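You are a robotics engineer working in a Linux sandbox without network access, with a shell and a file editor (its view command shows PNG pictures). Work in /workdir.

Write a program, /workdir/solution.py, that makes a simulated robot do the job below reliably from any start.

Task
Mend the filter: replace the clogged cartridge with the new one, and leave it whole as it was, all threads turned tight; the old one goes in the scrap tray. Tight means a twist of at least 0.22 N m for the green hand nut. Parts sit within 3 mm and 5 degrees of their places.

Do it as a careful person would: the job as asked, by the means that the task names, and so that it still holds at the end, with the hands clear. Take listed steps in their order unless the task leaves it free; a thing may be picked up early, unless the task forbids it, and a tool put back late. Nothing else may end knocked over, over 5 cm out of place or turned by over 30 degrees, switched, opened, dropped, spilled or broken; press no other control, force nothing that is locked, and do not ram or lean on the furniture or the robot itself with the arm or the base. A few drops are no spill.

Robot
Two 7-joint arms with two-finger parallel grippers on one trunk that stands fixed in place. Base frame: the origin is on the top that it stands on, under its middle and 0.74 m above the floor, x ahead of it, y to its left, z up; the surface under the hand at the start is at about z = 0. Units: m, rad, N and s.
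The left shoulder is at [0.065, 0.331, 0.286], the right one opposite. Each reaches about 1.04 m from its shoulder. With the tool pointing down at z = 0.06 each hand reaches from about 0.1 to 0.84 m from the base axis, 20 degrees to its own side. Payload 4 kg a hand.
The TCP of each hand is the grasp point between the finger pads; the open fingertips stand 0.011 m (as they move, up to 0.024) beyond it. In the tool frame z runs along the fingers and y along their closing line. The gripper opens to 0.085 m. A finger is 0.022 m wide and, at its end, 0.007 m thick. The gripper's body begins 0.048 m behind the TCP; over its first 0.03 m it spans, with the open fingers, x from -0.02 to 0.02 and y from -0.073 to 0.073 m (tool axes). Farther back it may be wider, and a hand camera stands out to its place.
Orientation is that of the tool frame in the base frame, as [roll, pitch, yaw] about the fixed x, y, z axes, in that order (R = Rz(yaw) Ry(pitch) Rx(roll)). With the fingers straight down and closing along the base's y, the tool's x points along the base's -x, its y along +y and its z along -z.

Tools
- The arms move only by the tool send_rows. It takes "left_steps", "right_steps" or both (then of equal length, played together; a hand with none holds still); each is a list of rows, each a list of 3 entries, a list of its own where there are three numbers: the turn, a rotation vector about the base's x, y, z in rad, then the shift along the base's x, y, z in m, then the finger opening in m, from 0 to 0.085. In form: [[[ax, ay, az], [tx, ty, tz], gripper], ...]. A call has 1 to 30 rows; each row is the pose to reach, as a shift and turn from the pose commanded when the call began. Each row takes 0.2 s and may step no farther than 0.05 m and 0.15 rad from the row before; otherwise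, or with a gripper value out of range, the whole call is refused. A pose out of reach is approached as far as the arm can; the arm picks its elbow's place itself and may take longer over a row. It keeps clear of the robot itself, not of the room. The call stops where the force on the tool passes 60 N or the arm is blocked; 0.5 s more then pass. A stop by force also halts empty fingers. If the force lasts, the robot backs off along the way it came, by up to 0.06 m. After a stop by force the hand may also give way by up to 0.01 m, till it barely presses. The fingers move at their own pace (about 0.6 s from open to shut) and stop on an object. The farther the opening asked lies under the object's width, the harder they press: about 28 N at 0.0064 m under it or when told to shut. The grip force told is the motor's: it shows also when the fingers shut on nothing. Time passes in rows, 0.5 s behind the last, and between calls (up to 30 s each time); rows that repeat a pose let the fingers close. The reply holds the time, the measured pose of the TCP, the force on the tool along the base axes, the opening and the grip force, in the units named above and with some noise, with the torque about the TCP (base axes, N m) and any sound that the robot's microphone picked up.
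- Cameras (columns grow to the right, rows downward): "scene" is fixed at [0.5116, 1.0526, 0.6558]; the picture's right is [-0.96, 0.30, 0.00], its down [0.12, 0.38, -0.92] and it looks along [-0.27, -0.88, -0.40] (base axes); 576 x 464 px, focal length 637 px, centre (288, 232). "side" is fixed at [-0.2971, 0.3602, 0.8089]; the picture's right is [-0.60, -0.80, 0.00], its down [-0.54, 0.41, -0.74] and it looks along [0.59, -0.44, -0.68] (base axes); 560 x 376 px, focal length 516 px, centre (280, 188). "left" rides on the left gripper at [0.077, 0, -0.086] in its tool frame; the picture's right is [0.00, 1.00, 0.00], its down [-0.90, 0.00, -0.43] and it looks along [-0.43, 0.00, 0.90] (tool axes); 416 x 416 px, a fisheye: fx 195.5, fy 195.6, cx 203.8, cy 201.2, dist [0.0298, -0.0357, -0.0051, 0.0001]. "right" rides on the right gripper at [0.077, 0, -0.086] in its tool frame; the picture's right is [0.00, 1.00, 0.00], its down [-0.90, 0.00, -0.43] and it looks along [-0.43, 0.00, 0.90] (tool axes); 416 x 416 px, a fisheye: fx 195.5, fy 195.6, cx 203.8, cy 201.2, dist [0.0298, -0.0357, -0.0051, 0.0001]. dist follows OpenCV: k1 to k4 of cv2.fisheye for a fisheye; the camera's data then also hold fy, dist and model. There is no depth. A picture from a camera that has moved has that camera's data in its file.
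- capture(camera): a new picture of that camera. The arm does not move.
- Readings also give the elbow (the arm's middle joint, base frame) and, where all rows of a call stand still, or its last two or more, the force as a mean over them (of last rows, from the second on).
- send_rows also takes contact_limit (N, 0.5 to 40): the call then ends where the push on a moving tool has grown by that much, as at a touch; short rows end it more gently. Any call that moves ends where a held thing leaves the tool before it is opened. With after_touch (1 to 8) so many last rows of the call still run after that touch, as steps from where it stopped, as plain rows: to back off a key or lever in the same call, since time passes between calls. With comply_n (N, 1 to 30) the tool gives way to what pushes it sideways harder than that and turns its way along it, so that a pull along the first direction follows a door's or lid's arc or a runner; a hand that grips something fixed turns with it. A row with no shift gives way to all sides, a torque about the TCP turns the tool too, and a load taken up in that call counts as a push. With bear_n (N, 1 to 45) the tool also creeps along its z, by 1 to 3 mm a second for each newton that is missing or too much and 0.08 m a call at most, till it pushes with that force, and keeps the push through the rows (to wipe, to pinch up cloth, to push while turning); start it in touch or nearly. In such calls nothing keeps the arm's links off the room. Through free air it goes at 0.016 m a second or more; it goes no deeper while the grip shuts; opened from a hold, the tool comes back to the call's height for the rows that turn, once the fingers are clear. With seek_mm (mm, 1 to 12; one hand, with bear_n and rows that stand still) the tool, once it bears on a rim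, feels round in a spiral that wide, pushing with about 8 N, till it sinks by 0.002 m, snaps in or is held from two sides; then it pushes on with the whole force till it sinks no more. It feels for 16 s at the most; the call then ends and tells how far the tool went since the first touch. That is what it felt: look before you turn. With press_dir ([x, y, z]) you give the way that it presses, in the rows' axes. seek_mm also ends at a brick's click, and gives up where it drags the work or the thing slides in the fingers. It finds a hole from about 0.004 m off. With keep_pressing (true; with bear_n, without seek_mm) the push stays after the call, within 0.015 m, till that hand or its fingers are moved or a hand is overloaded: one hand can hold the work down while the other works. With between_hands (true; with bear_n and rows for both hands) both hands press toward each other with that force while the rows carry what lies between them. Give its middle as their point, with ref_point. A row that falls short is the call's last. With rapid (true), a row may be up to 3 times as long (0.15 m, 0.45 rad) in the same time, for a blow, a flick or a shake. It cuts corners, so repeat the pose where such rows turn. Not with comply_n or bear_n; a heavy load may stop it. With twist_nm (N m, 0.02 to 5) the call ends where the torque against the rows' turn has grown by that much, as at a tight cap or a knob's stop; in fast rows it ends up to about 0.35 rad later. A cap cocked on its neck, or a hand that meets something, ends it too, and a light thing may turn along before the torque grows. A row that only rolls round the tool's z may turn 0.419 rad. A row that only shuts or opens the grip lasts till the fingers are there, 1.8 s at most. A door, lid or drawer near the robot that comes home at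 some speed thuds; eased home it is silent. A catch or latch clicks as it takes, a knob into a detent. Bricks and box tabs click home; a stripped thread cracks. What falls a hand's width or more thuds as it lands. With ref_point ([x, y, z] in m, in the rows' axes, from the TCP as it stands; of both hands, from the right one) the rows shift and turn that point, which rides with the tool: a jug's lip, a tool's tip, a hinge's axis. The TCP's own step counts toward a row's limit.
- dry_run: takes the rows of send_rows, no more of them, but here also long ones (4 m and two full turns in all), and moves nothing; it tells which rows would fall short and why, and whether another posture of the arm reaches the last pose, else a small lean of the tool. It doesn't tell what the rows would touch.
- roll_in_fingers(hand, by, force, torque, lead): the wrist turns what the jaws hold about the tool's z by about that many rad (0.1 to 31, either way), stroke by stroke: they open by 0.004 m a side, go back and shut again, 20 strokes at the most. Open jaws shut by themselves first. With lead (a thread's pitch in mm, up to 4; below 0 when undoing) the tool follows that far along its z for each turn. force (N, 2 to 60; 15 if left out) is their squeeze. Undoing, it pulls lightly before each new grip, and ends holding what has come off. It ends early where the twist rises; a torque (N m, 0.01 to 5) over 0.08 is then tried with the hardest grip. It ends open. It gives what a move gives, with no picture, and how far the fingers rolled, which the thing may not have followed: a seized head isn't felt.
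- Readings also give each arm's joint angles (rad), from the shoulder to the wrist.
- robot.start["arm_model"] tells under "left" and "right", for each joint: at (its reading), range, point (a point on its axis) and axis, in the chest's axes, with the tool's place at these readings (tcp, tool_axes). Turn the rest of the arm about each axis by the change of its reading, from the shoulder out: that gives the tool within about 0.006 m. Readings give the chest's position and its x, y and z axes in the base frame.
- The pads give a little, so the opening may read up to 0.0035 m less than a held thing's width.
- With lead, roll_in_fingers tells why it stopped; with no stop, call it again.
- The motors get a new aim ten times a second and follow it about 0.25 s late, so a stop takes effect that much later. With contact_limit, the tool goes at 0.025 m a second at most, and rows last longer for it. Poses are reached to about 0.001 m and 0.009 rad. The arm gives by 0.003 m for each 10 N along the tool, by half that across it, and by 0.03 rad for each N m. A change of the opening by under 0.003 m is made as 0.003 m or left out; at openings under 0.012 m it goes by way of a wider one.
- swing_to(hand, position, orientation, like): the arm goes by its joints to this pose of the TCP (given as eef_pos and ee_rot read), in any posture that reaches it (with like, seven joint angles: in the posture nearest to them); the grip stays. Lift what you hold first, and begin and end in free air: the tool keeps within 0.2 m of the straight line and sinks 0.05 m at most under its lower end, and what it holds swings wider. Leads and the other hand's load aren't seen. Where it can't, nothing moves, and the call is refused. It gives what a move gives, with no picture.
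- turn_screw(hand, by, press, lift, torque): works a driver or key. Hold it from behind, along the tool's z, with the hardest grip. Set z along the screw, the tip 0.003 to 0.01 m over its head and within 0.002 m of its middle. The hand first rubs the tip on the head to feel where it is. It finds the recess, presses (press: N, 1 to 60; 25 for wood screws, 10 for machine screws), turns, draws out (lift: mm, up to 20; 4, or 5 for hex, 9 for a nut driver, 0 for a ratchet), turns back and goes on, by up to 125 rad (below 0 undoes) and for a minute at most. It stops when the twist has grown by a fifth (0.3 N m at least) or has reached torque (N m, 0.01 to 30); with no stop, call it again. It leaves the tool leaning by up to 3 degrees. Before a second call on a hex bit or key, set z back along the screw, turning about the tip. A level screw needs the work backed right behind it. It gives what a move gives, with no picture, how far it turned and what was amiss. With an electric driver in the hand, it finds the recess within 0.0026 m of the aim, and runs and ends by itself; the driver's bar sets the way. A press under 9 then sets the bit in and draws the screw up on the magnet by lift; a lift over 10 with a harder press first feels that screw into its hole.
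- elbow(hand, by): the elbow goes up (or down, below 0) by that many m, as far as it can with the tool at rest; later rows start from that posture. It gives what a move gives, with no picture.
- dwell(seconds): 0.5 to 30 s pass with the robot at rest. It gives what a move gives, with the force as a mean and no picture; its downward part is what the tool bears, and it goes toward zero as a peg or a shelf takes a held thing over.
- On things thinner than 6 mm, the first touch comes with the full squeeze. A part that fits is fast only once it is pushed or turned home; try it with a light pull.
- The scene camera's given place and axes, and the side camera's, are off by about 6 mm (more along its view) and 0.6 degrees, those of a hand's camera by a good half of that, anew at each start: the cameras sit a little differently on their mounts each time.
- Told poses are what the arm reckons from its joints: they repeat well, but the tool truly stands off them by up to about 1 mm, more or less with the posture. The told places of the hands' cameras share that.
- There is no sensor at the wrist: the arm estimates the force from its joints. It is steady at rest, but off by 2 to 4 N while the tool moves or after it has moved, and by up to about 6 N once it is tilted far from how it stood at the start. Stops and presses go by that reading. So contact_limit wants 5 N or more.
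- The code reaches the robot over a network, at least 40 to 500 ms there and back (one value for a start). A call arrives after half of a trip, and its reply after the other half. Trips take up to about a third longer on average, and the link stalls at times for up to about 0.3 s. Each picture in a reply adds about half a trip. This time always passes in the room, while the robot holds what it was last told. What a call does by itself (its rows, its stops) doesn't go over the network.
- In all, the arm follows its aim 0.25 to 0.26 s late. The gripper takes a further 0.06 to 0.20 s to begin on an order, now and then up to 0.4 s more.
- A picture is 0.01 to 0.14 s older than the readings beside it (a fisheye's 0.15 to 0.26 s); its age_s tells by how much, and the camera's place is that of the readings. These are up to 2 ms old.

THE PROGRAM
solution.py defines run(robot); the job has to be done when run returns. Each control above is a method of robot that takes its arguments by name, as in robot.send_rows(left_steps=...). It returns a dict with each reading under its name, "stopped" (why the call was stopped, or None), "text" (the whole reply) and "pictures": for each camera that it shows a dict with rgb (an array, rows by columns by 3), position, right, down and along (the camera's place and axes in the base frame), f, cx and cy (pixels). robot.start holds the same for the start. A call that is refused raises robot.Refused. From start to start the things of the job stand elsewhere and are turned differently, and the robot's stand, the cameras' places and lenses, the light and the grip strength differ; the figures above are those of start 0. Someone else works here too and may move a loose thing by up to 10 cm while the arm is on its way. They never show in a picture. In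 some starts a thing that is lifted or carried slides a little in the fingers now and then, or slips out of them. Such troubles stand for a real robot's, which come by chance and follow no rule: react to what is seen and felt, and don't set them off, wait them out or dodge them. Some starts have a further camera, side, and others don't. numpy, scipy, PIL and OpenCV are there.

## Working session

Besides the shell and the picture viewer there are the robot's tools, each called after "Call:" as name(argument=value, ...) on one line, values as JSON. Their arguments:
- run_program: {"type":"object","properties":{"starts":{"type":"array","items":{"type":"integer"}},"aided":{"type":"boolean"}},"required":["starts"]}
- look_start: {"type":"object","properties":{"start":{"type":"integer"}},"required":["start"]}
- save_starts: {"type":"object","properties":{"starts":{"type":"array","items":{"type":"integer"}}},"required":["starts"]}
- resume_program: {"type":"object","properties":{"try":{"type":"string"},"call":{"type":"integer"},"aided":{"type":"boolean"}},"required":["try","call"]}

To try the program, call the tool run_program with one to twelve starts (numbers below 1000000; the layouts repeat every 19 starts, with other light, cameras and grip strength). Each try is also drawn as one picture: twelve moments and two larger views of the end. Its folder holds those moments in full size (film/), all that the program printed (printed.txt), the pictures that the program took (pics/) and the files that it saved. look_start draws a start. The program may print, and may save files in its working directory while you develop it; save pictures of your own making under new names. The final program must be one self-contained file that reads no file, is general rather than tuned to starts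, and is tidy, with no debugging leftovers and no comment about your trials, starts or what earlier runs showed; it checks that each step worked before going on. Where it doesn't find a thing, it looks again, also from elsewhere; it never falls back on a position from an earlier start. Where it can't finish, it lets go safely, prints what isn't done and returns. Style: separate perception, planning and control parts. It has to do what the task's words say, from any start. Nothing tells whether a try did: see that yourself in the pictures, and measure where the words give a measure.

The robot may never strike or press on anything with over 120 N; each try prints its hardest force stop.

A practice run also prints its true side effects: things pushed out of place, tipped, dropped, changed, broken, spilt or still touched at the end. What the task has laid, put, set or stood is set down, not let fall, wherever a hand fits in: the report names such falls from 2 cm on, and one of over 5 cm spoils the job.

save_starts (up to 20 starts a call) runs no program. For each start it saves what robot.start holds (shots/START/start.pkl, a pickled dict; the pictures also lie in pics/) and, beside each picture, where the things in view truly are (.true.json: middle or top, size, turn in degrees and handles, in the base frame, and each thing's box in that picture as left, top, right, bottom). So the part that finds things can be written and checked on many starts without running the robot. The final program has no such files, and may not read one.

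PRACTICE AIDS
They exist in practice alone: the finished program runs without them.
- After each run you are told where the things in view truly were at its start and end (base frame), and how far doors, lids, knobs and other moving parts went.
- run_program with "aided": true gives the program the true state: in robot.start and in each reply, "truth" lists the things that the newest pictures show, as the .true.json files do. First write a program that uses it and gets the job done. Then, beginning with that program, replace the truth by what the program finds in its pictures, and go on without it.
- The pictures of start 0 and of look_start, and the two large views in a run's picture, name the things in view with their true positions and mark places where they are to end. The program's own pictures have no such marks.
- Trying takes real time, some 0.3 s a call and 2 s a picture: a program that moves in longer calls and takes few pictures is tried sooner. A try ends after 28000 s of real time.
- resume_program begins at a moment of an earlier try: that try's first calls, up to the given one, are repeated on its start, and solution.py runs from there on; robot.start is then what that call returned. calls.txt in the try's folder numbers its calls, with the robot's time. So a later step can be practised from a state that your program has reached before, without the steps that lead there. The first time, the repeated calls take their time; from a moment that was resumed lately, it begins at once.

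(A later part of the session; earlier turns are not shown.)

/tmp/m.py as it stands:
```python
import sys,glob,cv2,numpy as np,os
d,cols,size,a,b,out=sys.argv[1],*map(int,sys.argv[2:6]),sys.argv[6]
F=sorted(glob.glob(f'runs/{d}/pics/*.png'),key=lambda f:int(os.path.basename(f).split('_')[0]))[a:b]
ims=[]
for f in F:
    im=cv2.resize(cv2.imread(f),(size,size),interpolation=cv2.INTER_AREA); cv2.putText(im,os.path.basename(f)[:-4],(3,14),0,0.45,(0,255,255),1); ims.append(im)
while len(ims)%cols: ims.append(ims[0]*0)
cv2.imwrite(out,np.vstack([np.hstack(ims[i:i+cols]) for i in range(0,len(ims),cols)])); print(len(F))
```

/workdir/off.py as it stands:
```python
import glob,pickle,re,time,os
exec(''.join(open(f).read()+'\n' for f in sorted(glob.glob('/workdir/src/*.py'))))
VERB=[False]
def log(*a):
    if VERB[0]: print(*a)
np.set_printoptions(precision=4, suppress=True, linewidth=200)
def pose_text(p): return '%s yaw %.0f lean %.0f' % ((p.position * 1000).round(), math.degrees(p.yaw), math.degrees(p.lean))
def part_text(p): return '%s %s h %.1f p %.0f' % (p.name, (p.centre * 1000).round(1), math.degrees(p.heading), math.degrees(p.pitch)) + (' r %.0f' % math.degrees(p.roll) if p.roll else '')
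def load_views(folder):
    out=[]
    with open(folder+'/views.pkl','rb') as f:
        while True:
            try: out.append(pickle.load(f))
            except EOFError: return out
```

Call:
run_program(starts=[203,204,205,206,207,208,209,210,211,212,213,214])

```text
start 203: the program ran to its end; ended at 1021 s after 509 calls; force stops 0; side effects: none; picture: runs/039_start203/film.png
truly, at the start (base frame, m): new cartridge middle [0.077, 0.153, 0.048], turned -16.0 degrees; filter bell middle [0.189, 0.07, 0.101], turned -90.0 degrees; clamp yoke middle [0.189, 0.07, 0.146], turned -90.0 degrees; green hand nut middle [0.189, 0.126, 0.165], turned -90.0 degrees; green hand nut middle [0.189, 0.014, 0.165], turned -90.0 degrees; scrap tray top [0.328, -0.13, 0.004], turned 94.0 degrees; filter leaflet middle [0.422, 0.21, 0.133], turned -100.0 degrees; scrap tray middle [0.328, -0.13, 0.018], turned -86.0 degrees
truly, at the end (base frame, m): new cartridge middle [0.189, 0.069, 0.088], turned 14.0 degrees; filter bell middle [0.189, 0.07, 0.1], turned -90.0 degrees; clamp yoke middle [0.189, 0.07, 0.146], turned -90.0 degrees; green hand nut middle [0.189, 0.126, 0.165], turned -143.0 degrees; green hand nut middle [0.189, 0.014, 0.165], turned 162.0 degrees; clogged cartridge middle [0.332, -0.131, 0.052], turned -91.0 degrees; scrap tray top [0.328, -0.131, 0.004], turned 94.0 degrees
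The filter is mended.

start 204: the program ran to its end; ended at 974 s after 543 calls; force stops 0; side effects: none; picture: runs/039_start204/film.png
truly, at the start (base frame, m): new cartridge middle [0.057, 0.237, 0.048], turned 146.0 degrees; filter bell middle [0.189, 0.07, 0.101], turned -90.0 degrees; clamp yoke middle [0.189, 0.07, 0.146], turned -90.0 degrees; green hand nut middle [0.189, 0.126, 0.165], turned -90.0 degrees; green hand nut middle [0.189, 0.014, 0.165], turned -90.0 degrees; scrap tray top [0.225, -0.172, 0.004], turned 82.0 degrees; filter leaflet middle [0.393, 0.228, 0.133], turned -71.0 degrees; label feeder middle [0.19, 0.575, 0.038], turned -90.0 degrees; label middle [0.145, 0.575, 0.075], turned -90.0 degrees
truly, at the end (base frame, m): new cartridge middle [0.189, 0.07, 0.088], turned -165.0 degrees; filter bell middle [0.189, 0.07, 0.1], turned -95.0 degrees; clamp yoke middle [0.189, 0.07, 0.146], turned -90.0 degrees; green hand nut middle [0.189, 0.126, 0.165], turned 111.0 degrees; green hand nut middle [0.189, 0.014, 0.165], turned -131.0 degrees; clogged cartridge middle [0.226, -0.175, 0.052], turned -106.0 degrees; scrap tray top [0.225, -0.172, 0.004], turned 82.0 degrees
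Trouble: the bell slipped out of the fingers.
The filter is mended.

start 205: the program ran to its end; ended at 960 s after 533 calls; force stops 0; side effects: none; picture: runs/039_start205/film.png
truly, at the start (base frame, m): new cartridge middle [0.218, 0.196, 0.048], turned -93.0 degrees; filter bell middle [0.189, -0.03, 0.101], turned -90.0 degrees; clamp yoke middle [0.189, -0.03, 0.146], turned -90.0 degrees; green hand nut middle [0.189, 0.026, 0.165], turned -90.0 degrees; green hand nut middle [0.189, -0.086, 0.165], turned -90.0 degrees; scrap tray top [0.294, -0.255, 0.004], turned 88.0 degrees; filter leaflet middle [0.437, 0.134, 0.133], turned -82.0 degrees; scrap tray middle [0.294, -0.255, 0.018], turned -92.0 degrees
truly, at the end (base frame, m): filter bell middle [0.189, -0.031, 0.1], turned -90.0 degrees; clamp yoke middle [0.189, -0.031, 0.146], turned -90.0 degrees; green hand nut middle [0.189, 0.026, 0.165], turned 164.0 degrees; green hand nut middle [0.189, -0.086, 0.165], turned -78.0 degrees; clogged cartridge middle [0.299, -0.26, 0.052], turned -112.0 degrees; scrap tray top [0.294, -0.255, 0.004], turned 88.0 degrees
Trouble: the clogged cartridge slipped out of the fingers.
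The filter is mended.

start 206: the program ran to its end; ended at 1081 s after 532 calls; force stops 0; side effects: none; picture: runs/039_start206/film.png
truly, at the start (base frame, m): new cartridge middle [0.039, 0.185, 0.048], turned 7.0 degrees; filter bell middle [0.189, 0.07, 0.101], turned -90.0 degrees; clamp yoke middle [0.189, 0.07, 0.146], turned -90.0 degrees; green hand nut middle [0.189, 0.126, 0.165], turned -90.0 degrees; green hand nut middle [0.189, 0.014, 0.165], turned -90.0 degrees; scrap tray top [0.128, -0.152, 0.004], turned 71.0 degrees; filter leaflet middle [0.485, 0.19, 0.133], turned -102.0 degrees
truly, at the end (base frame, m): new cartridge middle [0.189, 0.069, 0.088], turned -68.0 degrees; filter bell middle [0.189, 0.07, 0.1], turned -89.0 degrees; clamp yoke middle [0.189, 0.069, 0.146], turned -90.0 degrees; green hand nut middle [0.189, 0.126, 0.165], turned 38.0 degrees; green hand nut middle [0.189, 0.014, 0.165], turned -141.0 degrees; clogged cartridge middle [0.127, -0.152, 0.052], turned -90.0 degrees; scrap tray top [0.128, -0.152, 0.004], turned 71.0 degrees
truly, parts that move: mailer right inner wall turns from 90 (shut) to 0 (open) degrees: 0 at the start, 0 to 0 on the way, 0 at the end; mailer right lid wing turns from 90 (shut) to 0 (open) degrees: 0 at the start, 0 to 0 on the way, 0 at the end; mailer right wall top turns from 90 (shut) to 0 (open) degrees: 0 at the start, 0 to 0 on the way, 0 at the end; mailer right back ear turns from 90 (shut) to 0 (open) degrees: 0 at the start, 0 to 0 on the way, 0 at the end; mailer right outer wall turns from 90 (shut) to 0 (open) degrees: -0 at the start, -0 to -0 on the way, -0 at the end
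The filter is mended.

start 207: the program ran to its end; ended at 976 s after 516 calls; force stops 0; side effects: none; picture: runs/039_start207/film.png
truly, at the start (base frame, m): new cartridge middle [0.135, -0.212, 0.048], turned 41.0 degrees; filter bell middle [0.111, -0.07, 0.101], turned 90.0 degrees; clamp yoke middle [0.111, -0.07, 0.146], turned 90.0 degrees; green hand nut middle [0.111, -0.126, 0.165], turned 90.0 degrees; green hand nut middle [0.111, -0.014, 0.165], turned 90.0 degrees; scrap tray top [0.199, 0.096, 0.004], turned -115.0 degrees
truly, at the end (base frame, m): new cartridge middle [0.11, -0.07, 0.088], turned -3.0 degrees; filter bell middle [0.111, -0.07, 0.1], turned 46.0 degrees; clamp yoke middle [0.111, -0.07, 0.146], turned 90.0 degrees; green hand nut middle [0.111, -0.126, 0.165], turned 15.0 degrees; green hand nut middle [0.111, -0.014, 0.165], turned 10.0 degrees; clogged cartridge middle [0.198, 0.099, 0.052], turned 90.0 degrees; scrap tray top [0.199, 0.096, 0.004], turned -115.0 degrees
The filter is mended.

start 208: the program ran to its end; ended at 1083 s after 515 calls; force stops 0; side effects: none; picture: runs/039_start208/film.png
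truly, at the start (base frame, m): new cartridge middle [0.156, 0.149, 0.048], turned 70.0 degrees; filter bell middle [0.189, -0.03, 0.101], turned -90.0 degrees; clamp yoke middle [0.189, -0.03, 0.146], turned -90.0 degrees; green hand nut middle [0.189, 0.026, 0.165], turned -90.0 degrees; green hand nut middle [0.189, -0.086, 0.165], turned -90.0 degrees; scrap tray top [0.335, -0.237, 0.004], turned 93.0 degrees; filter leaflet middle [0.431, 0.127, 0.133], turned -93.0 degrees; scrap tray middle [0.335, -0.237, 0.018], turned -87.0 degrees
truly, at the end (base frame, m): new cartridge middle [0.189, -0.03, 0.088], turned 70.0 degrees; filter bell middle [0.189, -0.031, 0.1], turned -105.0 degrees; clamp yoke middle [0.189, -0.031, 0.146], turned -90.0 degrees; green hand nut middle [0.189, 0.026, 0.165], turned -133.0 degrees; green hand nut middle [0.189, -0.086, 0.165], turned 163.0 degrees; clogged cartridge middle [0.338, -0.236, 0.052], turned -90.0 degrees; scrap tray top [0.335, -0.237, 0.004], turned 93.0 degrees
The filter is mended.

start 209: the program ran to its end; ended at 1094 s after 509 calls; force stops 0; side effects: none; picture: runs/039_start209/film.png
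truly, at the start (base frame, m): new cartridge middle [0.27, 0.208, 0.048], turned 124.0 degrees; filter bell middle [0.189, 0.07, 0.101], turned -90.0 degrees; clamp yoke middle [0.189, 0.07, 0.146], turned -90.0 degrees; green hand nut middle [0.189, 0.126, 0.165], turned -90.0 degrees; green hand nut middle [0.189, 0.014, 0.165], turned -90.0 degrees; scrap tray top [0.178, -0.125, 0.004], turned 79.0 degrees; filter leaflet middle [0.483, 0.132, 0.133], turned -82.0 degrees; label feeder middle [0.19, 0.575, 0.038], turned -90.0 degrees; label middle [0.145, 0.575, 0.075], turned -90.0 degrees
truly, at the end (base frame, m): new cartridge middle [0.188, 0.07, 0.088], turned 109.0 degrees; filter bell middle [0.19, 0.07, 0.1], turned -105.0 degrees; clamp yoke middle [0.19, 0.071, 0.146], turned -90.0 degrees; green hand nut middle [0.189, 0.126, 0.165], turned -118.0 degrees; green hand nut middle [0.189, 0.014, 0.165], turned 168.0 degrees; clogged cartridge middle [0.178, -0.127, 0.052], turned -105.0 degrees; scrap tray top [0.178, -0.125, 0.004], turned 79.0 degrees
truly, parts that move: mailer right inner wall turns from 90 (shut) to 0 (open) degrees: 0 at the start, 0 to 0 on the way, 0 at the end; mailer right lid wing turns from 90 (shut) to 0 (open) degrees: 0 at the start, 0 to 0 on the way, 0 at the end; mailer right wall top turns from 90 (shut) to 0 (open) degrees: 0 at the start, 0 to 0 on the way, 0 at the end; mailer right back ear turns from 90 (shut) to 0 (open) degrees: 0 at the start, 0 to 0 on the way, 0 at the end; mailer right outer wall turns from 90 (shut) to 0 (open) degrees: -0 at the start, -0 to -0 on the way, -0 at the end
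The filter is mended.

start 210: the program ran to its end; ended at 957 s after 506 calls; force stops 0; side effects: none; picture: runs/039_start210/film.png
truly, at the start (base frame, m): new cartridge middle [0.27, 0.219, 0.048], turned 87.0 degrees; filter bell middle [0.189, 0.07, 0.101], turned -90.0 degrees; clamp yoke middle [0.189, 0.07, 0.146], turned -90.0 degrees; green hand nut middle [0.189, 0.126, 0.165], turned -90.0 degrees; green hand nut middle [0.189, 0.014, 0.165], turned -90.0 degrees; scrap tray top [0.133, -0.161, 0.004], turned 97.0 degrees; filter leaflet middle [0.462, 0.175, 0.133], turned -84.0 degrees
truly, at the end (base frame, m): new cartridge middle [0.188, 0.07, 0.088], turned 85.0 degrees; filter bell middle [0.189, 0.07, 0.1], turned -74.0 degrees; clamp yoke middle [0.189, 0.07, 0.146], turned -91.0 degrees; green hand nut middle [0.189, 0.126, 0.165], turned -122.0 degrees; green hand nut middle [0.189, 0.014, 0.165], turned -134.0 degrees; clogged cartridge middle [0.126, -0.159, 0.052], turned -90.0 degrees; scrap tray top [0.133, -0.161, 0.004], turned 97.0 degrees
truly, parts that move: mailer right inner wall turns from 90 (shut) to 0 (open) degrees: 0 at the start, 0 to 0 on the way, 0 at the end; mailer right lid wing turns from 90 (shut) to 0 (open) degrees: 0 at the start, 0 to 0 on the way, 0 at the end; mailer right wall top turns from 90 (shut) to 0 (open) degrees: 0 at the start, 0 to 0 on the way, 0 at the end; mailer right back ear turns from 90 (shut) to 0 (open) degrees: 0 at the start, 0 to 0 on the way, 0 at the end; mailer right outer wall turns from 90 (shut) to 0 (open) degrees: -0 at the start, -0 to -0 on the way, -0 at the end; mailer right front ear turns from 90 (shut) to 0 (open) degrees: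 -0 at the start, -0 to -0 on the way, -0 at the end
The filter is mended.

start 211: the program ran to its end; ended at 1059 s after 568 calls; force stops 0; side effects: none; picture: runs/039_start211/film.png
truly, at the start (base frame, m): new cartridge middle [0.228, 0.16, 0.048], turned -36.0 degrees; filter bell middle [0.139, 0.02, 0.101], turned -90.0 degrees; clamp yoke middle [0.139, 0.02, 0.146], turned -90.0 degrees; green hand nut middle [0.139, 0.076, 0.165], turned -90.0 degrees; green hand nut middle [0.139, -0.036, 0.165], turned -90.0 degrees; scrap tray top [0.269, -0.095, 0.004], turned 89.0 degrees; filter leaflet middle [0.428, 0.256, 0.133], turned -86.0 degrees; scrap tray middle [0.269, -0.095, 0.018], turned -91.0 degrees
truly, at the end (base frame, m): new cartridge middle [0.139, 0.021, 0.088], turned -52.0 degrees; filter bell middle [0.139, 0.02, 0.1], turned -75.0 degrees; clamp yoke middle [0.14, 0.021, 0.146], turned -90.0 degrees; green hand nut middle [0.139, 0.076, 0.165], turned 157.0 degrees; green hand nut middle [0.139, -0.036, 0.165], turned 105.0 degrees; clogged cartridge middle [0.273, -0.095, 0.052], turned -90.0 degrees; scrap tray top [0.269, -0.095, 0.004], turned 89.0 degrees
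Trouble: the right nut slipped out of the fingers.
The filter is mended.

start 212: the program ran to its end; ended at 2129 s after 1312 calls; force stops 0; side effects: none; picture: runs/039_start212/film.png
truly, at the start (base frame, m): new cartridge middle [0.284, 0.1, 0.048], turned 138.0 degrees; filter bell middle [0.189, -0.03, 0.101], turned -90.0 degrees; clamp yoke middle [0.189, -0.03, 0.146], turned -90.0 degrees; green hand nut middle [0.189, 0.026, 0.165], turned -90.0 degrees; green hand nut middle [0.189, -0.086, 0.165], turned -90.0 degrees; scrap tray top [0.34, -0.118, 0.004], turned 57.0 degrees; filter leaflet middle [0.472, 0.208, 0.133], turned -87.0 degrees; scrap tray middle [0.34, -0.118, 0.018], turned -123.0 degrees
truly, at the end (base frame, m): new cartridge middle [0.188, -0.03, 0.088], turned -162.0 degrees; filter bell middle [0.189, -0.03, 0.1], turned -91.0 degrees; clamp yoke middle [0.189, -0.031, 0.146], turned 90.0 degrees; green hand nut middle [0.189, 0.026, 0.165], turned -74.0 degrees; green hand nut middle [0.189, -0.086, 0.165], turned -129.0 degrees; clogged cartridge middle [0.338, -0.117, 0.052], turned -90.0 degrees; scrap tray top [0.34, -0.118, 0.004], turned 57.0 degrees
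truly, parts that move: mailer right inner wall turns from 90 (shut) to 0 (open) degrees: 0 at the start, 0 to 0 on the way, 0 at the end; mailer right wall top turns from 90 (shut) to 0 (open) degrees: 0 at the start, 0 to 0 on the way, 0 at the end; mailer right back ear turns from 90 (shut) to 0 (open) degrees: 0 at the start, 0 to 0 on the way, 0 at the end; mailer right outer wall turns from 90 (shut) to 0 (open) degrees: -0 at the start, -0 to -0 on the way, -0 at the end; mailer right lid wing turns from 90 (shut) to 0 (open) degrees: 0 at the start, 0 to 0 on the way, 0 at the end; mailer back wall turns from 90 (shut) to 0 (open) degrees: -0 at the start, -0 to -0 on the way, -0 at the end; mailer lid turns from 90 (shut) to 0 (open) degrees: -0 at the start, -0 to -0 on the way, -0 at the end; mailer right front ear turns from 90 (shut) to 0 (open) degrees: -0 at the start, -0 to -0 on the way, -0 at the end
Trouble: the new cartridge is not seen in its seat.
Trouble: the new cartridge is not to be seen.
Trouble: the new cartridge is not to be seen.
Trouble: the new cartridge is not seen in its seat.
The filter is mended.

start 213: the program ran to its end; ended at 930 s after 503 calls; force stops 0; side effects: none; picture: runs/039_start213/film.png
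truly, at the start (base frame, m): new cartridge middle [0.089, 0.076, 0.048], turned 141.0 degrees; filter bell middle [0.189, 0.02, 0.101], turned -90.0 degrees; clamp yoke middle [0.189, 0.02, 0.146], turned -90.0 degrees; green hand nut middle [0.189, 0.076, 0.165], turned -90.0 degrees; green hand nut middle [0.189, -0.036, 0.165], turned -90.0 degrees; scrap tray top [0.203, -0.202, 0.004], turned 118.0 degrees; filter leaflet middle [0.421, 0.179, 0.133], turned -88.0 degrees; scrap tray middle [0.203, -0.202, 0.018], turned -62.0 degrees
truly, at the end (base frame, m): new cartridge middle [0.189, 0.021, 0.088], turned 172.0 degrees; filter bell middle [0.189, 0.02, 0.1], turned -76.0 degrees; clamp yoke middle [0.189, 0.02, 0.146], turned -90.0 degrees; green hand nut middle [0.189, 0.076, 0.165], turned -149.0 degrees; green hand nut middle [0.189, -0.036, 0.165], turned -149.0 degrees; clogged cartridge middle [0.204, -0.205, 0.052], turned -106.0 degrees; scrap tray top [0.203, -0.202, 0.004], turned 118.0 degrees
The filter is mended.

start 214: the program ran to its end; ended at 923 s after 502 calls; force stops 0; side effects: none; picture: runs/039_start214/film.png
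truly, at the start (base frame, m): new cartridge middle [0.192, 0.224, 0.048], turned -124.0 degrees; filter bell middle [0.189, -0.03, 0.101], turned -90.0 degrees; clamp yoke middle [0.189, -0.03, 0.146], turned -90.0 degrees; green hand nut middle [0.189, 0.026, 0.165], turned -90.0 degrees; green hand nut middle [0.189, -0.086, 0.165], turned -90.0 degrees; scrap tray top [0.211, -0.273, 0.004], turned 87.0 degrees; filter leaflet middle [0.424, 0.251, 0.133], turned -87.0 degrees; scrap tray middle [0.211, -0.273, 0.018], turned -93.0 degrees
truly, at the end (base frame, m): new cartridge middle [0.189, -0.03, 0.088], turned -139.0 degrees; filter bell middle [0.189, -0.03, 0.1], turned -126.0 degrees; clamp yoke middle [0.189, -0.03, 0.146], turned -90.0 degrees; green hand nut middle [0.189, 0.026, 0.165], turned -136.0 degrees; green hand nut middle [0.189, -0.086, 0.165], turned -126.0 degrees; clogged cartridge middle [0.208, -0.275, 0.052], turned -109.0 degrees; scrap tray top [0.211, -0.273, 0.004], turned 87.0 degrees
truly, parts that move: mailer right inner wall turns from 90 (shut) to 0 (open) degrees: 0 at the start, 0 to 0 on the way, 0 at the end; mailer right wall top turns from 90 (shut) to 0 (open) degrees: 0 at the start, 0 to 0 on the way, 0 at the end
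The filter is mended.
```

```bash
cd /workdir; python /tmp/m.py 039_start212 6 266 31 43 v/a.png; ls runs/039_start212/pics/*.png | wc -l; N=$(ls runs/039_start212/pics/*.png | wc -l); python /tmp/m.py 039_start212 6 266 $((N-38)) $((N-14)) v/b.png
```

```text
12
238
24
```

View /workdir/v/a.png

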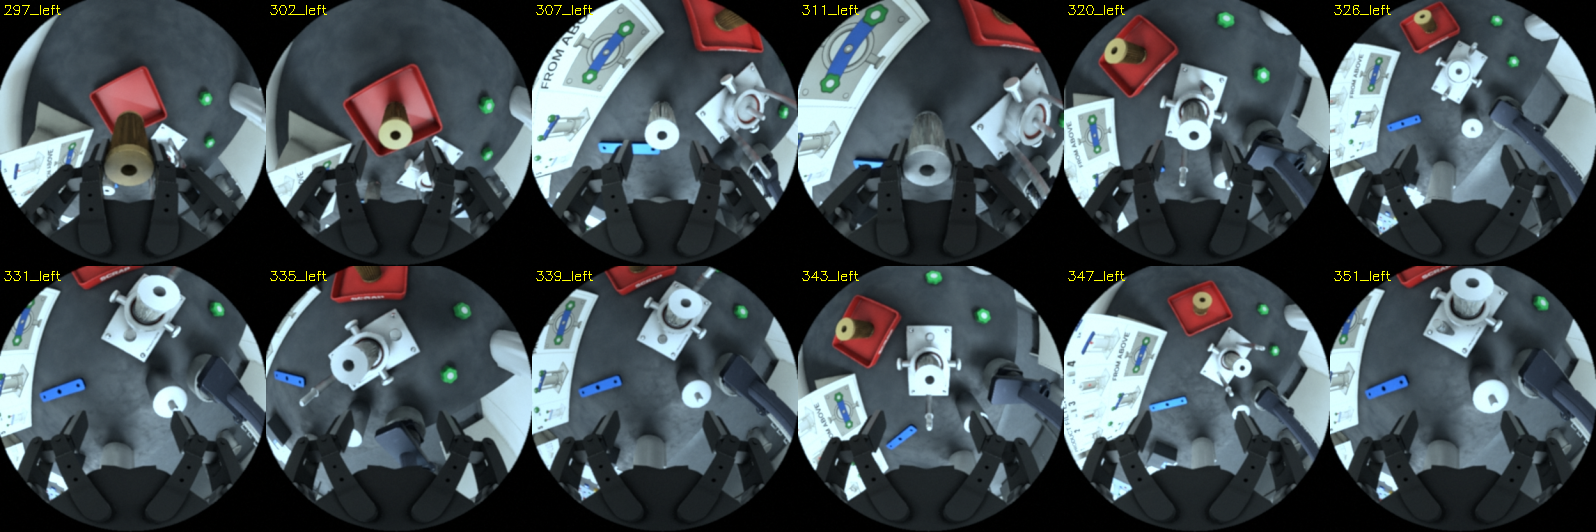

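View /workdir/v/b.png

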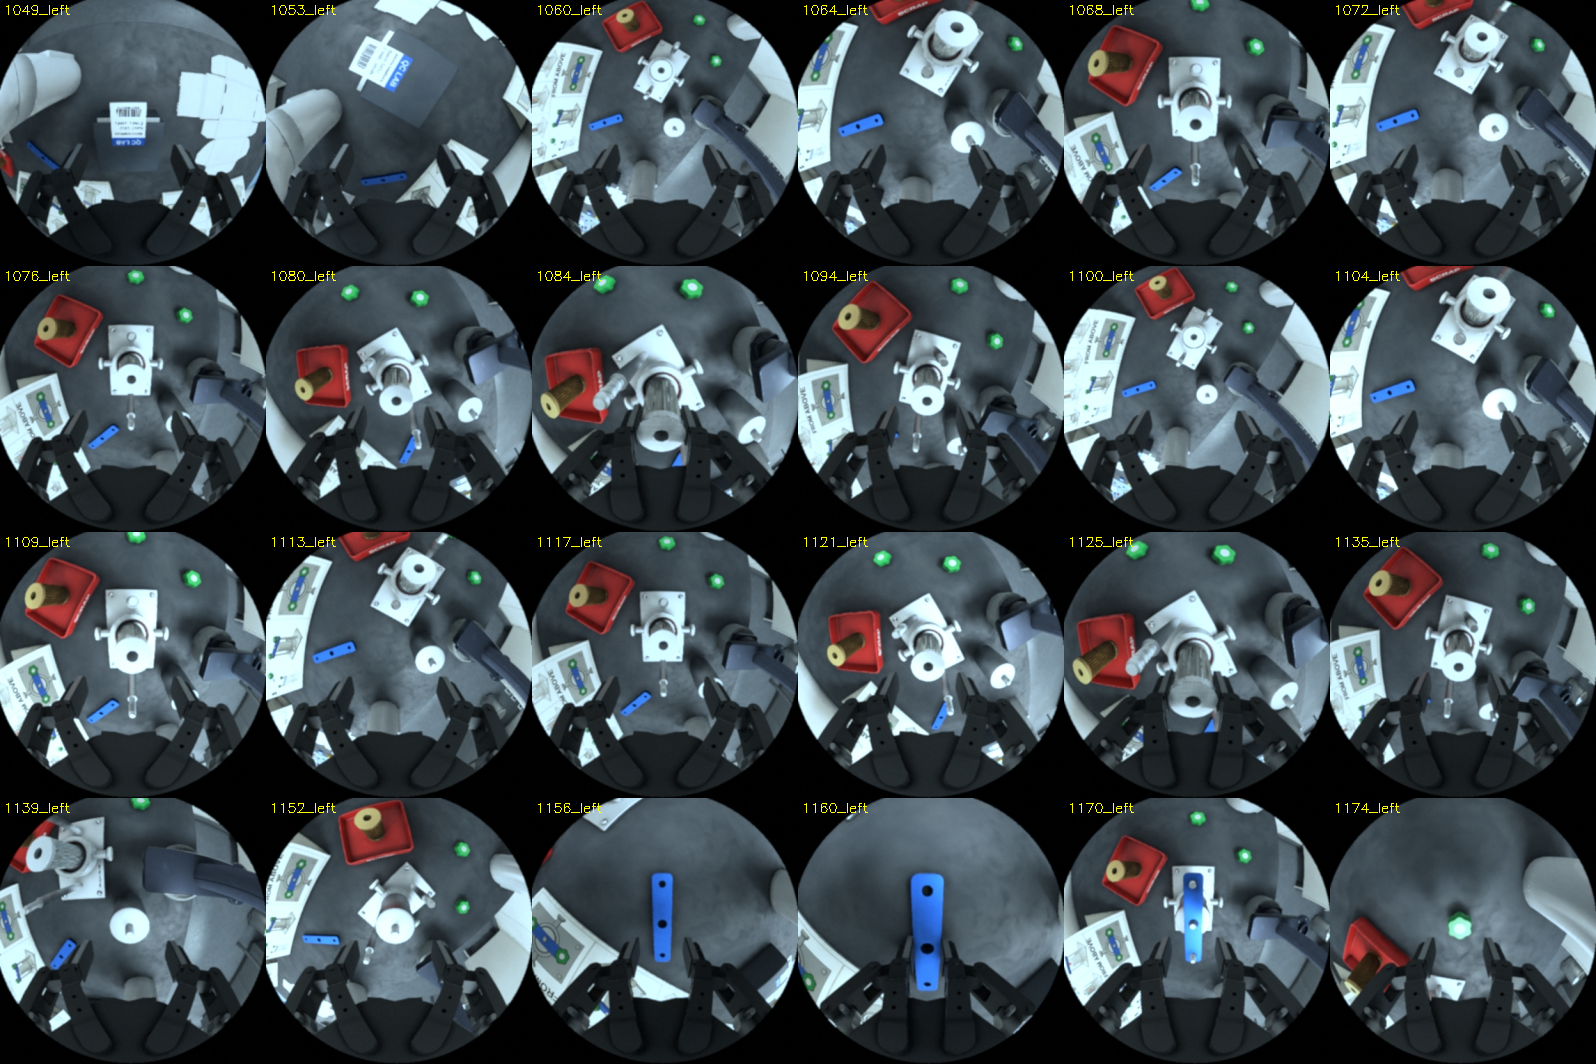

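```bash
cd /workdir && cmp solution.py final_v4.py && echo same && wc -l src/*.py && cat t35.py && cat t36.py && cat runs/039_start212/printed.txt
```

```text
same
   52 src/a_head.py
  146 src/b_shapes.py
  452 src/c_perception.py
  427 src/d_planning.py
  135 src/e_control.py
  528 src/f_job.py
 1740 total
from off import *
import json, warnings; warnings.simplefilter('ignore')
from PIL import Image
def view(d,n):
    f=f'runs/{d}/pics/'+n
    p=json.load(open(f+'.json')); p={k:(np.array(v) if isinstance(v,list) else v) for k,v in p.items()}; p['rgb']=np.array(Image.open(f+'.png').convert('RGB'))
    return View(p,np.zeros(6))
yoke=Part('yoke',YOKE,'blue',np.zeros(3))
if __name__=='__main__':
  VERB[0]=True
  for d,a,b in (('038_start202','352_left','356_left'),):
    v=view(d,a); g=guesses([v],yoke,UPRIGHT,at_height(v.eye,0),0.1)[0][1]; g=measure(v,g)
    w=view(d,b)
    r=measure_gripped(w,g); print(d,b,part_text(g),'->',r and part_text(r))
    print([(round(s,2),(p*1000).round(1),round(math.degrees(h))) for s,p,h in match_top(w,g,0.047)])
    print([(round(s,2),(p*1000).round(1),round(math.degrees(h))) for s,p,h in match_top(w,g,0.005)])
    ch=(np.clip(w.channels['blue']*300+100,0,255)).astype(np.uint8)
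    cv2.imwrite('v/a.png',cv2.resize(np.hstack([w.picture['rgb'][...,::-1],np.dstack([ch]*3)]),None,fx=1.6,fy=1.6))
from off import *
import json, warnings; warnings.simplefilter('ignore')
from PIL import Image
from multiprocessing import Pool
def load(f):
    p=json.load(open(f[:-4]+'.json')); p={k:(np.array(v) if isinstance(v,list) else v) for k,v in p.items()}; p['rgb']=np.array(Image.open(f).convert('RGB')); return p
def job(d):
    out=[]; M={}
    F=sorted(glob.glob(d+'/pics/*.png'),key=lambda f:int(os.path.basename(f).split('_')[0]))[4:]
    for f in F:
        side=f[:-4].split('_')[-1]; j=json.load(open(f[:-4]+'.json')); z=j['position'][2]
        if not (abs(z-0.1115)<0.003 or abs(z-0.2515)<0.003) or abs(j['along'][2]+0.902)>0.01: continue
        p=load(f); fwd=-at_height(p['along'],0); fwd/=np.linalg.norm(fwd)
        c=at_height(p['position']-0.077*fwd, 0.006 if z<0.2 else 0.146)
        v=View(p,np.zeros(6))
        if np.mean(v.sample('blue',c+np.linspace(0.025,0.045,5)[:,None]*fwd)>0.15)<0.6: continue
        if side not in M:
            V=[View(load(g),np.zeros(6)) for g in F[:17] if g.endswith(side+'.png') and int(os.path.basename(g)[:3])<70]
            high=[v for v in V if v.eye[2]>0.4]; close=[v for v in V if 0.29<v.eye[2]<0.33][:4]
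            try: M[side]=calibrate([high[0],*close,high[-1]],find_studs(high[0]))[0]
            except Exception: M[side]=np.zeros(6)
        v.set_mount(M[side]); part=Part('yoke',YOKE,'blue',c,heading_of(fwd))
        m=match_top(v,part,0.047)[:1]
        out.append((f,round(z,3),bool(measure(v,part)),round(m[0][0],2) if m else 0,round(apart(m[0][1],c)*1000,1) if m else 99,p,M[side],c,heading_of(fwd)))
    return out
if __name__=='__main__':
    D=[d for d in sorted(glob.glob('runs/0*')) if int(d[5:8]) in (24,25,33,35,36,37,38)]
    A=sum(Pool(2).map(job,D),[]); pickle.dump(A,open('/tmp/B.pkl','wb'))
    print(len(A), 'unmeasured',sum(not a[2] for a in A))
    for a in A:
        if a[3]<0.85 or a[4]>4: print(a[:5])
Trouble: the new cartridge is not seen in its seat.
Trouble: the new cartridge is not to be seen.
Trouble: the new cartridge is not to be seen.
Trouble: the new cartridge is not seen in its seat.
The filter is mended.
```

```bash
cd /workdir && cat src/a_head.py src/b_*.py
```

```text
"""Mend the filter: open it, scrap the clogged cartridge, fit the new one, close it.

The file has five parts: the shapes of the things, perception, planning, control, and the job.
Lengths are in metres and angles in radians, in the robot's base frame unless said otherwise.
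"""
import itertools
import math
from contextlib import suppress
from copy import copy
from dataclasses import dataclass, replace
from functools import cache

import cv2
import numpy as np
from scipy import ndimage
from scipy.linalg import null_space
from scipy.optimize import least_squares
from scipy.spatial.transform import Rotation

UP = np.array([0.0, 0.0, 1.0])


class Trouble(Exception):
    """A step cannot be finished."""


class Unreachable(Trouble):
    """No hand gets to a place; nothing has happened."""


def wrap(angle, period=2 * math.pi):
    return (angle + period / 2) % period - period / 2


def level(angle):
    """The horizontal unit vector with this heading."""
    return np.array([math.cos(angle), math.sin(angle), 0.0])


def heading_of(vector):
    return math.atan2(vector[1], vector[0])


def at_height(point, z):
    return np.array([point[0], point[1], z])


def apart(a, b):
    """The horizontal distance between two points."""
    return math.hypot(a[0] - b[0], a[1] - b[1])


# ---------------------------------------------------------------------------------------------
# The things of the job
# ---------------------------------------------------------------------------------------------

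@dataclass(frozen=True)
class Shape:
    radius: float          # half its outer width
    height: float          # of its body
    width: float           # finger gap when it is held
    grip: float            # TCP over its foot when it is held upright
    seat: float            # height of its foot when it is fitted
    entry: float           # height of the first thing that its foot has to pass on the way there
    pin: float = 0.0       # how far a pin stands out of its top
    length: float = 0.0    # 0 for round things
    shaded: bool = False   # whether its top is too much in the hand's shadow to be measured while it is held


NUT = Shape(radius=0.0176, height=0.026, width=0.0304, grip=0.026, seat=0.152, entry=0.169)
YOKE = Shape(radius=0.013, height=0.012, width=0.026, grip=0.0255, seat=0.140, entry=0.169,
             length=0.140)
BELL = Shape(radius=0.0275, height=0.099, width=0.0545, grip=0.085, seat=0.040, entry=0.136,
             pin=0.022, shaded=True)
CARTRIDGE = Shape(radius=0.0205, height=0.096, width=0.040, grip=0.083, seat=0.040, entry=0.085)

LOBE = math.pi / 3         # from one lobe of a nut to the next
CAP_RADIUS = 0.007         # the pale disc on top of a nut
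BOSS_RADIUS, BOSS_HEIGHT = 0.011, 0.008         # the metal foot of a nut
BORE_RADIUS = 0.006        # the hole through a cartridge
PIN_RADIUS = 0.005
STUD_SPACING = 0.112
STUD_TOP = 0.169
PLATE_LENGTH, PLATE_WIDTH, PLATE_TOP = 0.15, 0.1, 0.005      # the filter's base plate
NUT_TOP = NUT.seat + NUT.height
THREAD_PITCH = 0.00125
THREAD_LENGTH = 0.008
TRAY_SIDE, TRAY_RIM, TRAY_FLOOR, TRAY_WALL = 0.135, 0.035, 0.004, 0.004

UPRIGHT, LYING, UPSIDE_DOWN = 0.0, math.pi / 2, math.pi


@dataclass(eq=False)
class Part:
    """A loose part and how it rests. The heading is that of the yoke's length, of a nut's lobe, or
    of a lying part's top end; the pitch is the angle of its axis from the vertical. Only the yoke
    has a roll, when it stands more or less on its long edge."""
    name: str
    shape: Shape
    colour: str
    centre: np.ndarray
    heading: float = 0.0
    pitch: float = UPRIGHT
    roll: float = 0.0
    stud: int = None       # the one that a nut belongs on
    lost: bool = False     # then its centre only tells where to begin looking

    @property
    def axis(self):
        return level(self.heading) * math.sin(self.pitch) + UP * math.cos(self.pitch)

    @property
    def axes(self):
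        return Rotation.from_euler("ZYX", [self.heading, self.pitch, self.roll]).as_matrix()

    @property
    def line(self):
        """The direction in which it is long."""
        return self.axes[:, 0] if self.shape.length else self.axis

    @property
    def looks_round(self):
        return not self.shape.length and self.pitch in (UPRIGHT, UPSIDE_DOWN)

    @property
    def upright(self):
        return self.pitch == UPRIGHT and not self.roll

    @property
    def width(self):
        return self.shape.height if self.roll else self.shape.width

    @property
    def half_height(self):
        shape = self.shape
        return abs(self.axes[2].round(9)) @ [shape.length or shape.width, shape.width, shape.height] / 2

    @property
    def foot(self):
        return self.centre[2] - self.half_height

    @property
    def top(self):
        pin = self.shape.pin if self.pitch == UPRIGHT else 0.0
        return self.centre[2] + self.half_height + pin

    def resting(self, place, heading=None, pitch=UPRIGHT):
        """This part with its foot at the given place."""
        part = replace(self, heading=self.heading if heading is None else heading, pitch=pitch, lost=False)
        part.centre = np.asarray(place, float) + UP * part.half_height
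        return part

    def flipped(self):
        """This part with its ends swapped."""
        return replace(self, heading=self.heading + math.pi, pitch=math.pi - self.pitch)

    def straightened(self):
        """This part with its pitch from 0 to pi, and its angles rounded where they are near a rest."""
        pitch, roll = wrap(self.pitch), wrap(self.roll, math.pi)
        quarter = round(abs(pitch) / LYING) * LYING
        near = abs(abs(pitch) - quarter) < (0.3 if self.shape is NUT else 0.1)
        return replace(self, heading=self.heading + math.pi * (pitch < 0), pitch=quarter if near else abs(pitch),
                       roll=0.0 if abs(roll) < 0.5 else roll * math.copysign(1, pitch))

    def become(self, other):
        self.centre, self.lost = other.centre, False
        self.heading, self.pitch, self.roll = other.heading, other.pitch, other.roll

    def lose(self, near):
        self.centre, self.roll, self.lost = at_height(near, self.centre[2]), 0.0, True

    def spheres(self):
        """Rows of x, y, z and radius that roughly fill it."""
        shape = self.shape
        half = shape.length / 2 - shape.radius if shape.length else max(0.0, shape.height / 2 - 0.6 * shape.radius)
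        steps = np.linspace(-half, half, 1 + 2 * math.ceil(half / 0.015))
        body = np.c_[self.centre + steps[:, None] * self.line, np.full(len(steps), shape.radius)]
        tip = self.centre + (shape.height / 2 + shape.pin - PIN_RADIUS) * self.axis
        return np.r_[body, [[*tip, PIN_RADIUS]]] if shape.pin else body


@dataclass
class Tray:
    centre: np.ndarray
    heading: float

    def holds(self, point, margin=0.0):
        offset = at_height(point - self.centre, 0.0)
        sides = [abs(offset @ level(self.heading + turn)) for turn in (0, math.pi / 2)]
        return max(sides) < TRAY_SIDE / 2 - margin

    def rim(self):
        """Points along the middle of its walls."""
        corners = [self.centre + (TRAY_SIDE - TRAY_WALL) / math.sqrt(2) * level(self.heading + turn * math.pi / 4)
                   for turn in (1, 3, 5, 7, 1)]
        return np.vstack([np.linspace(a, b, 14, endpoint=False) for a, b in zip(corners, corners[1:])])
```

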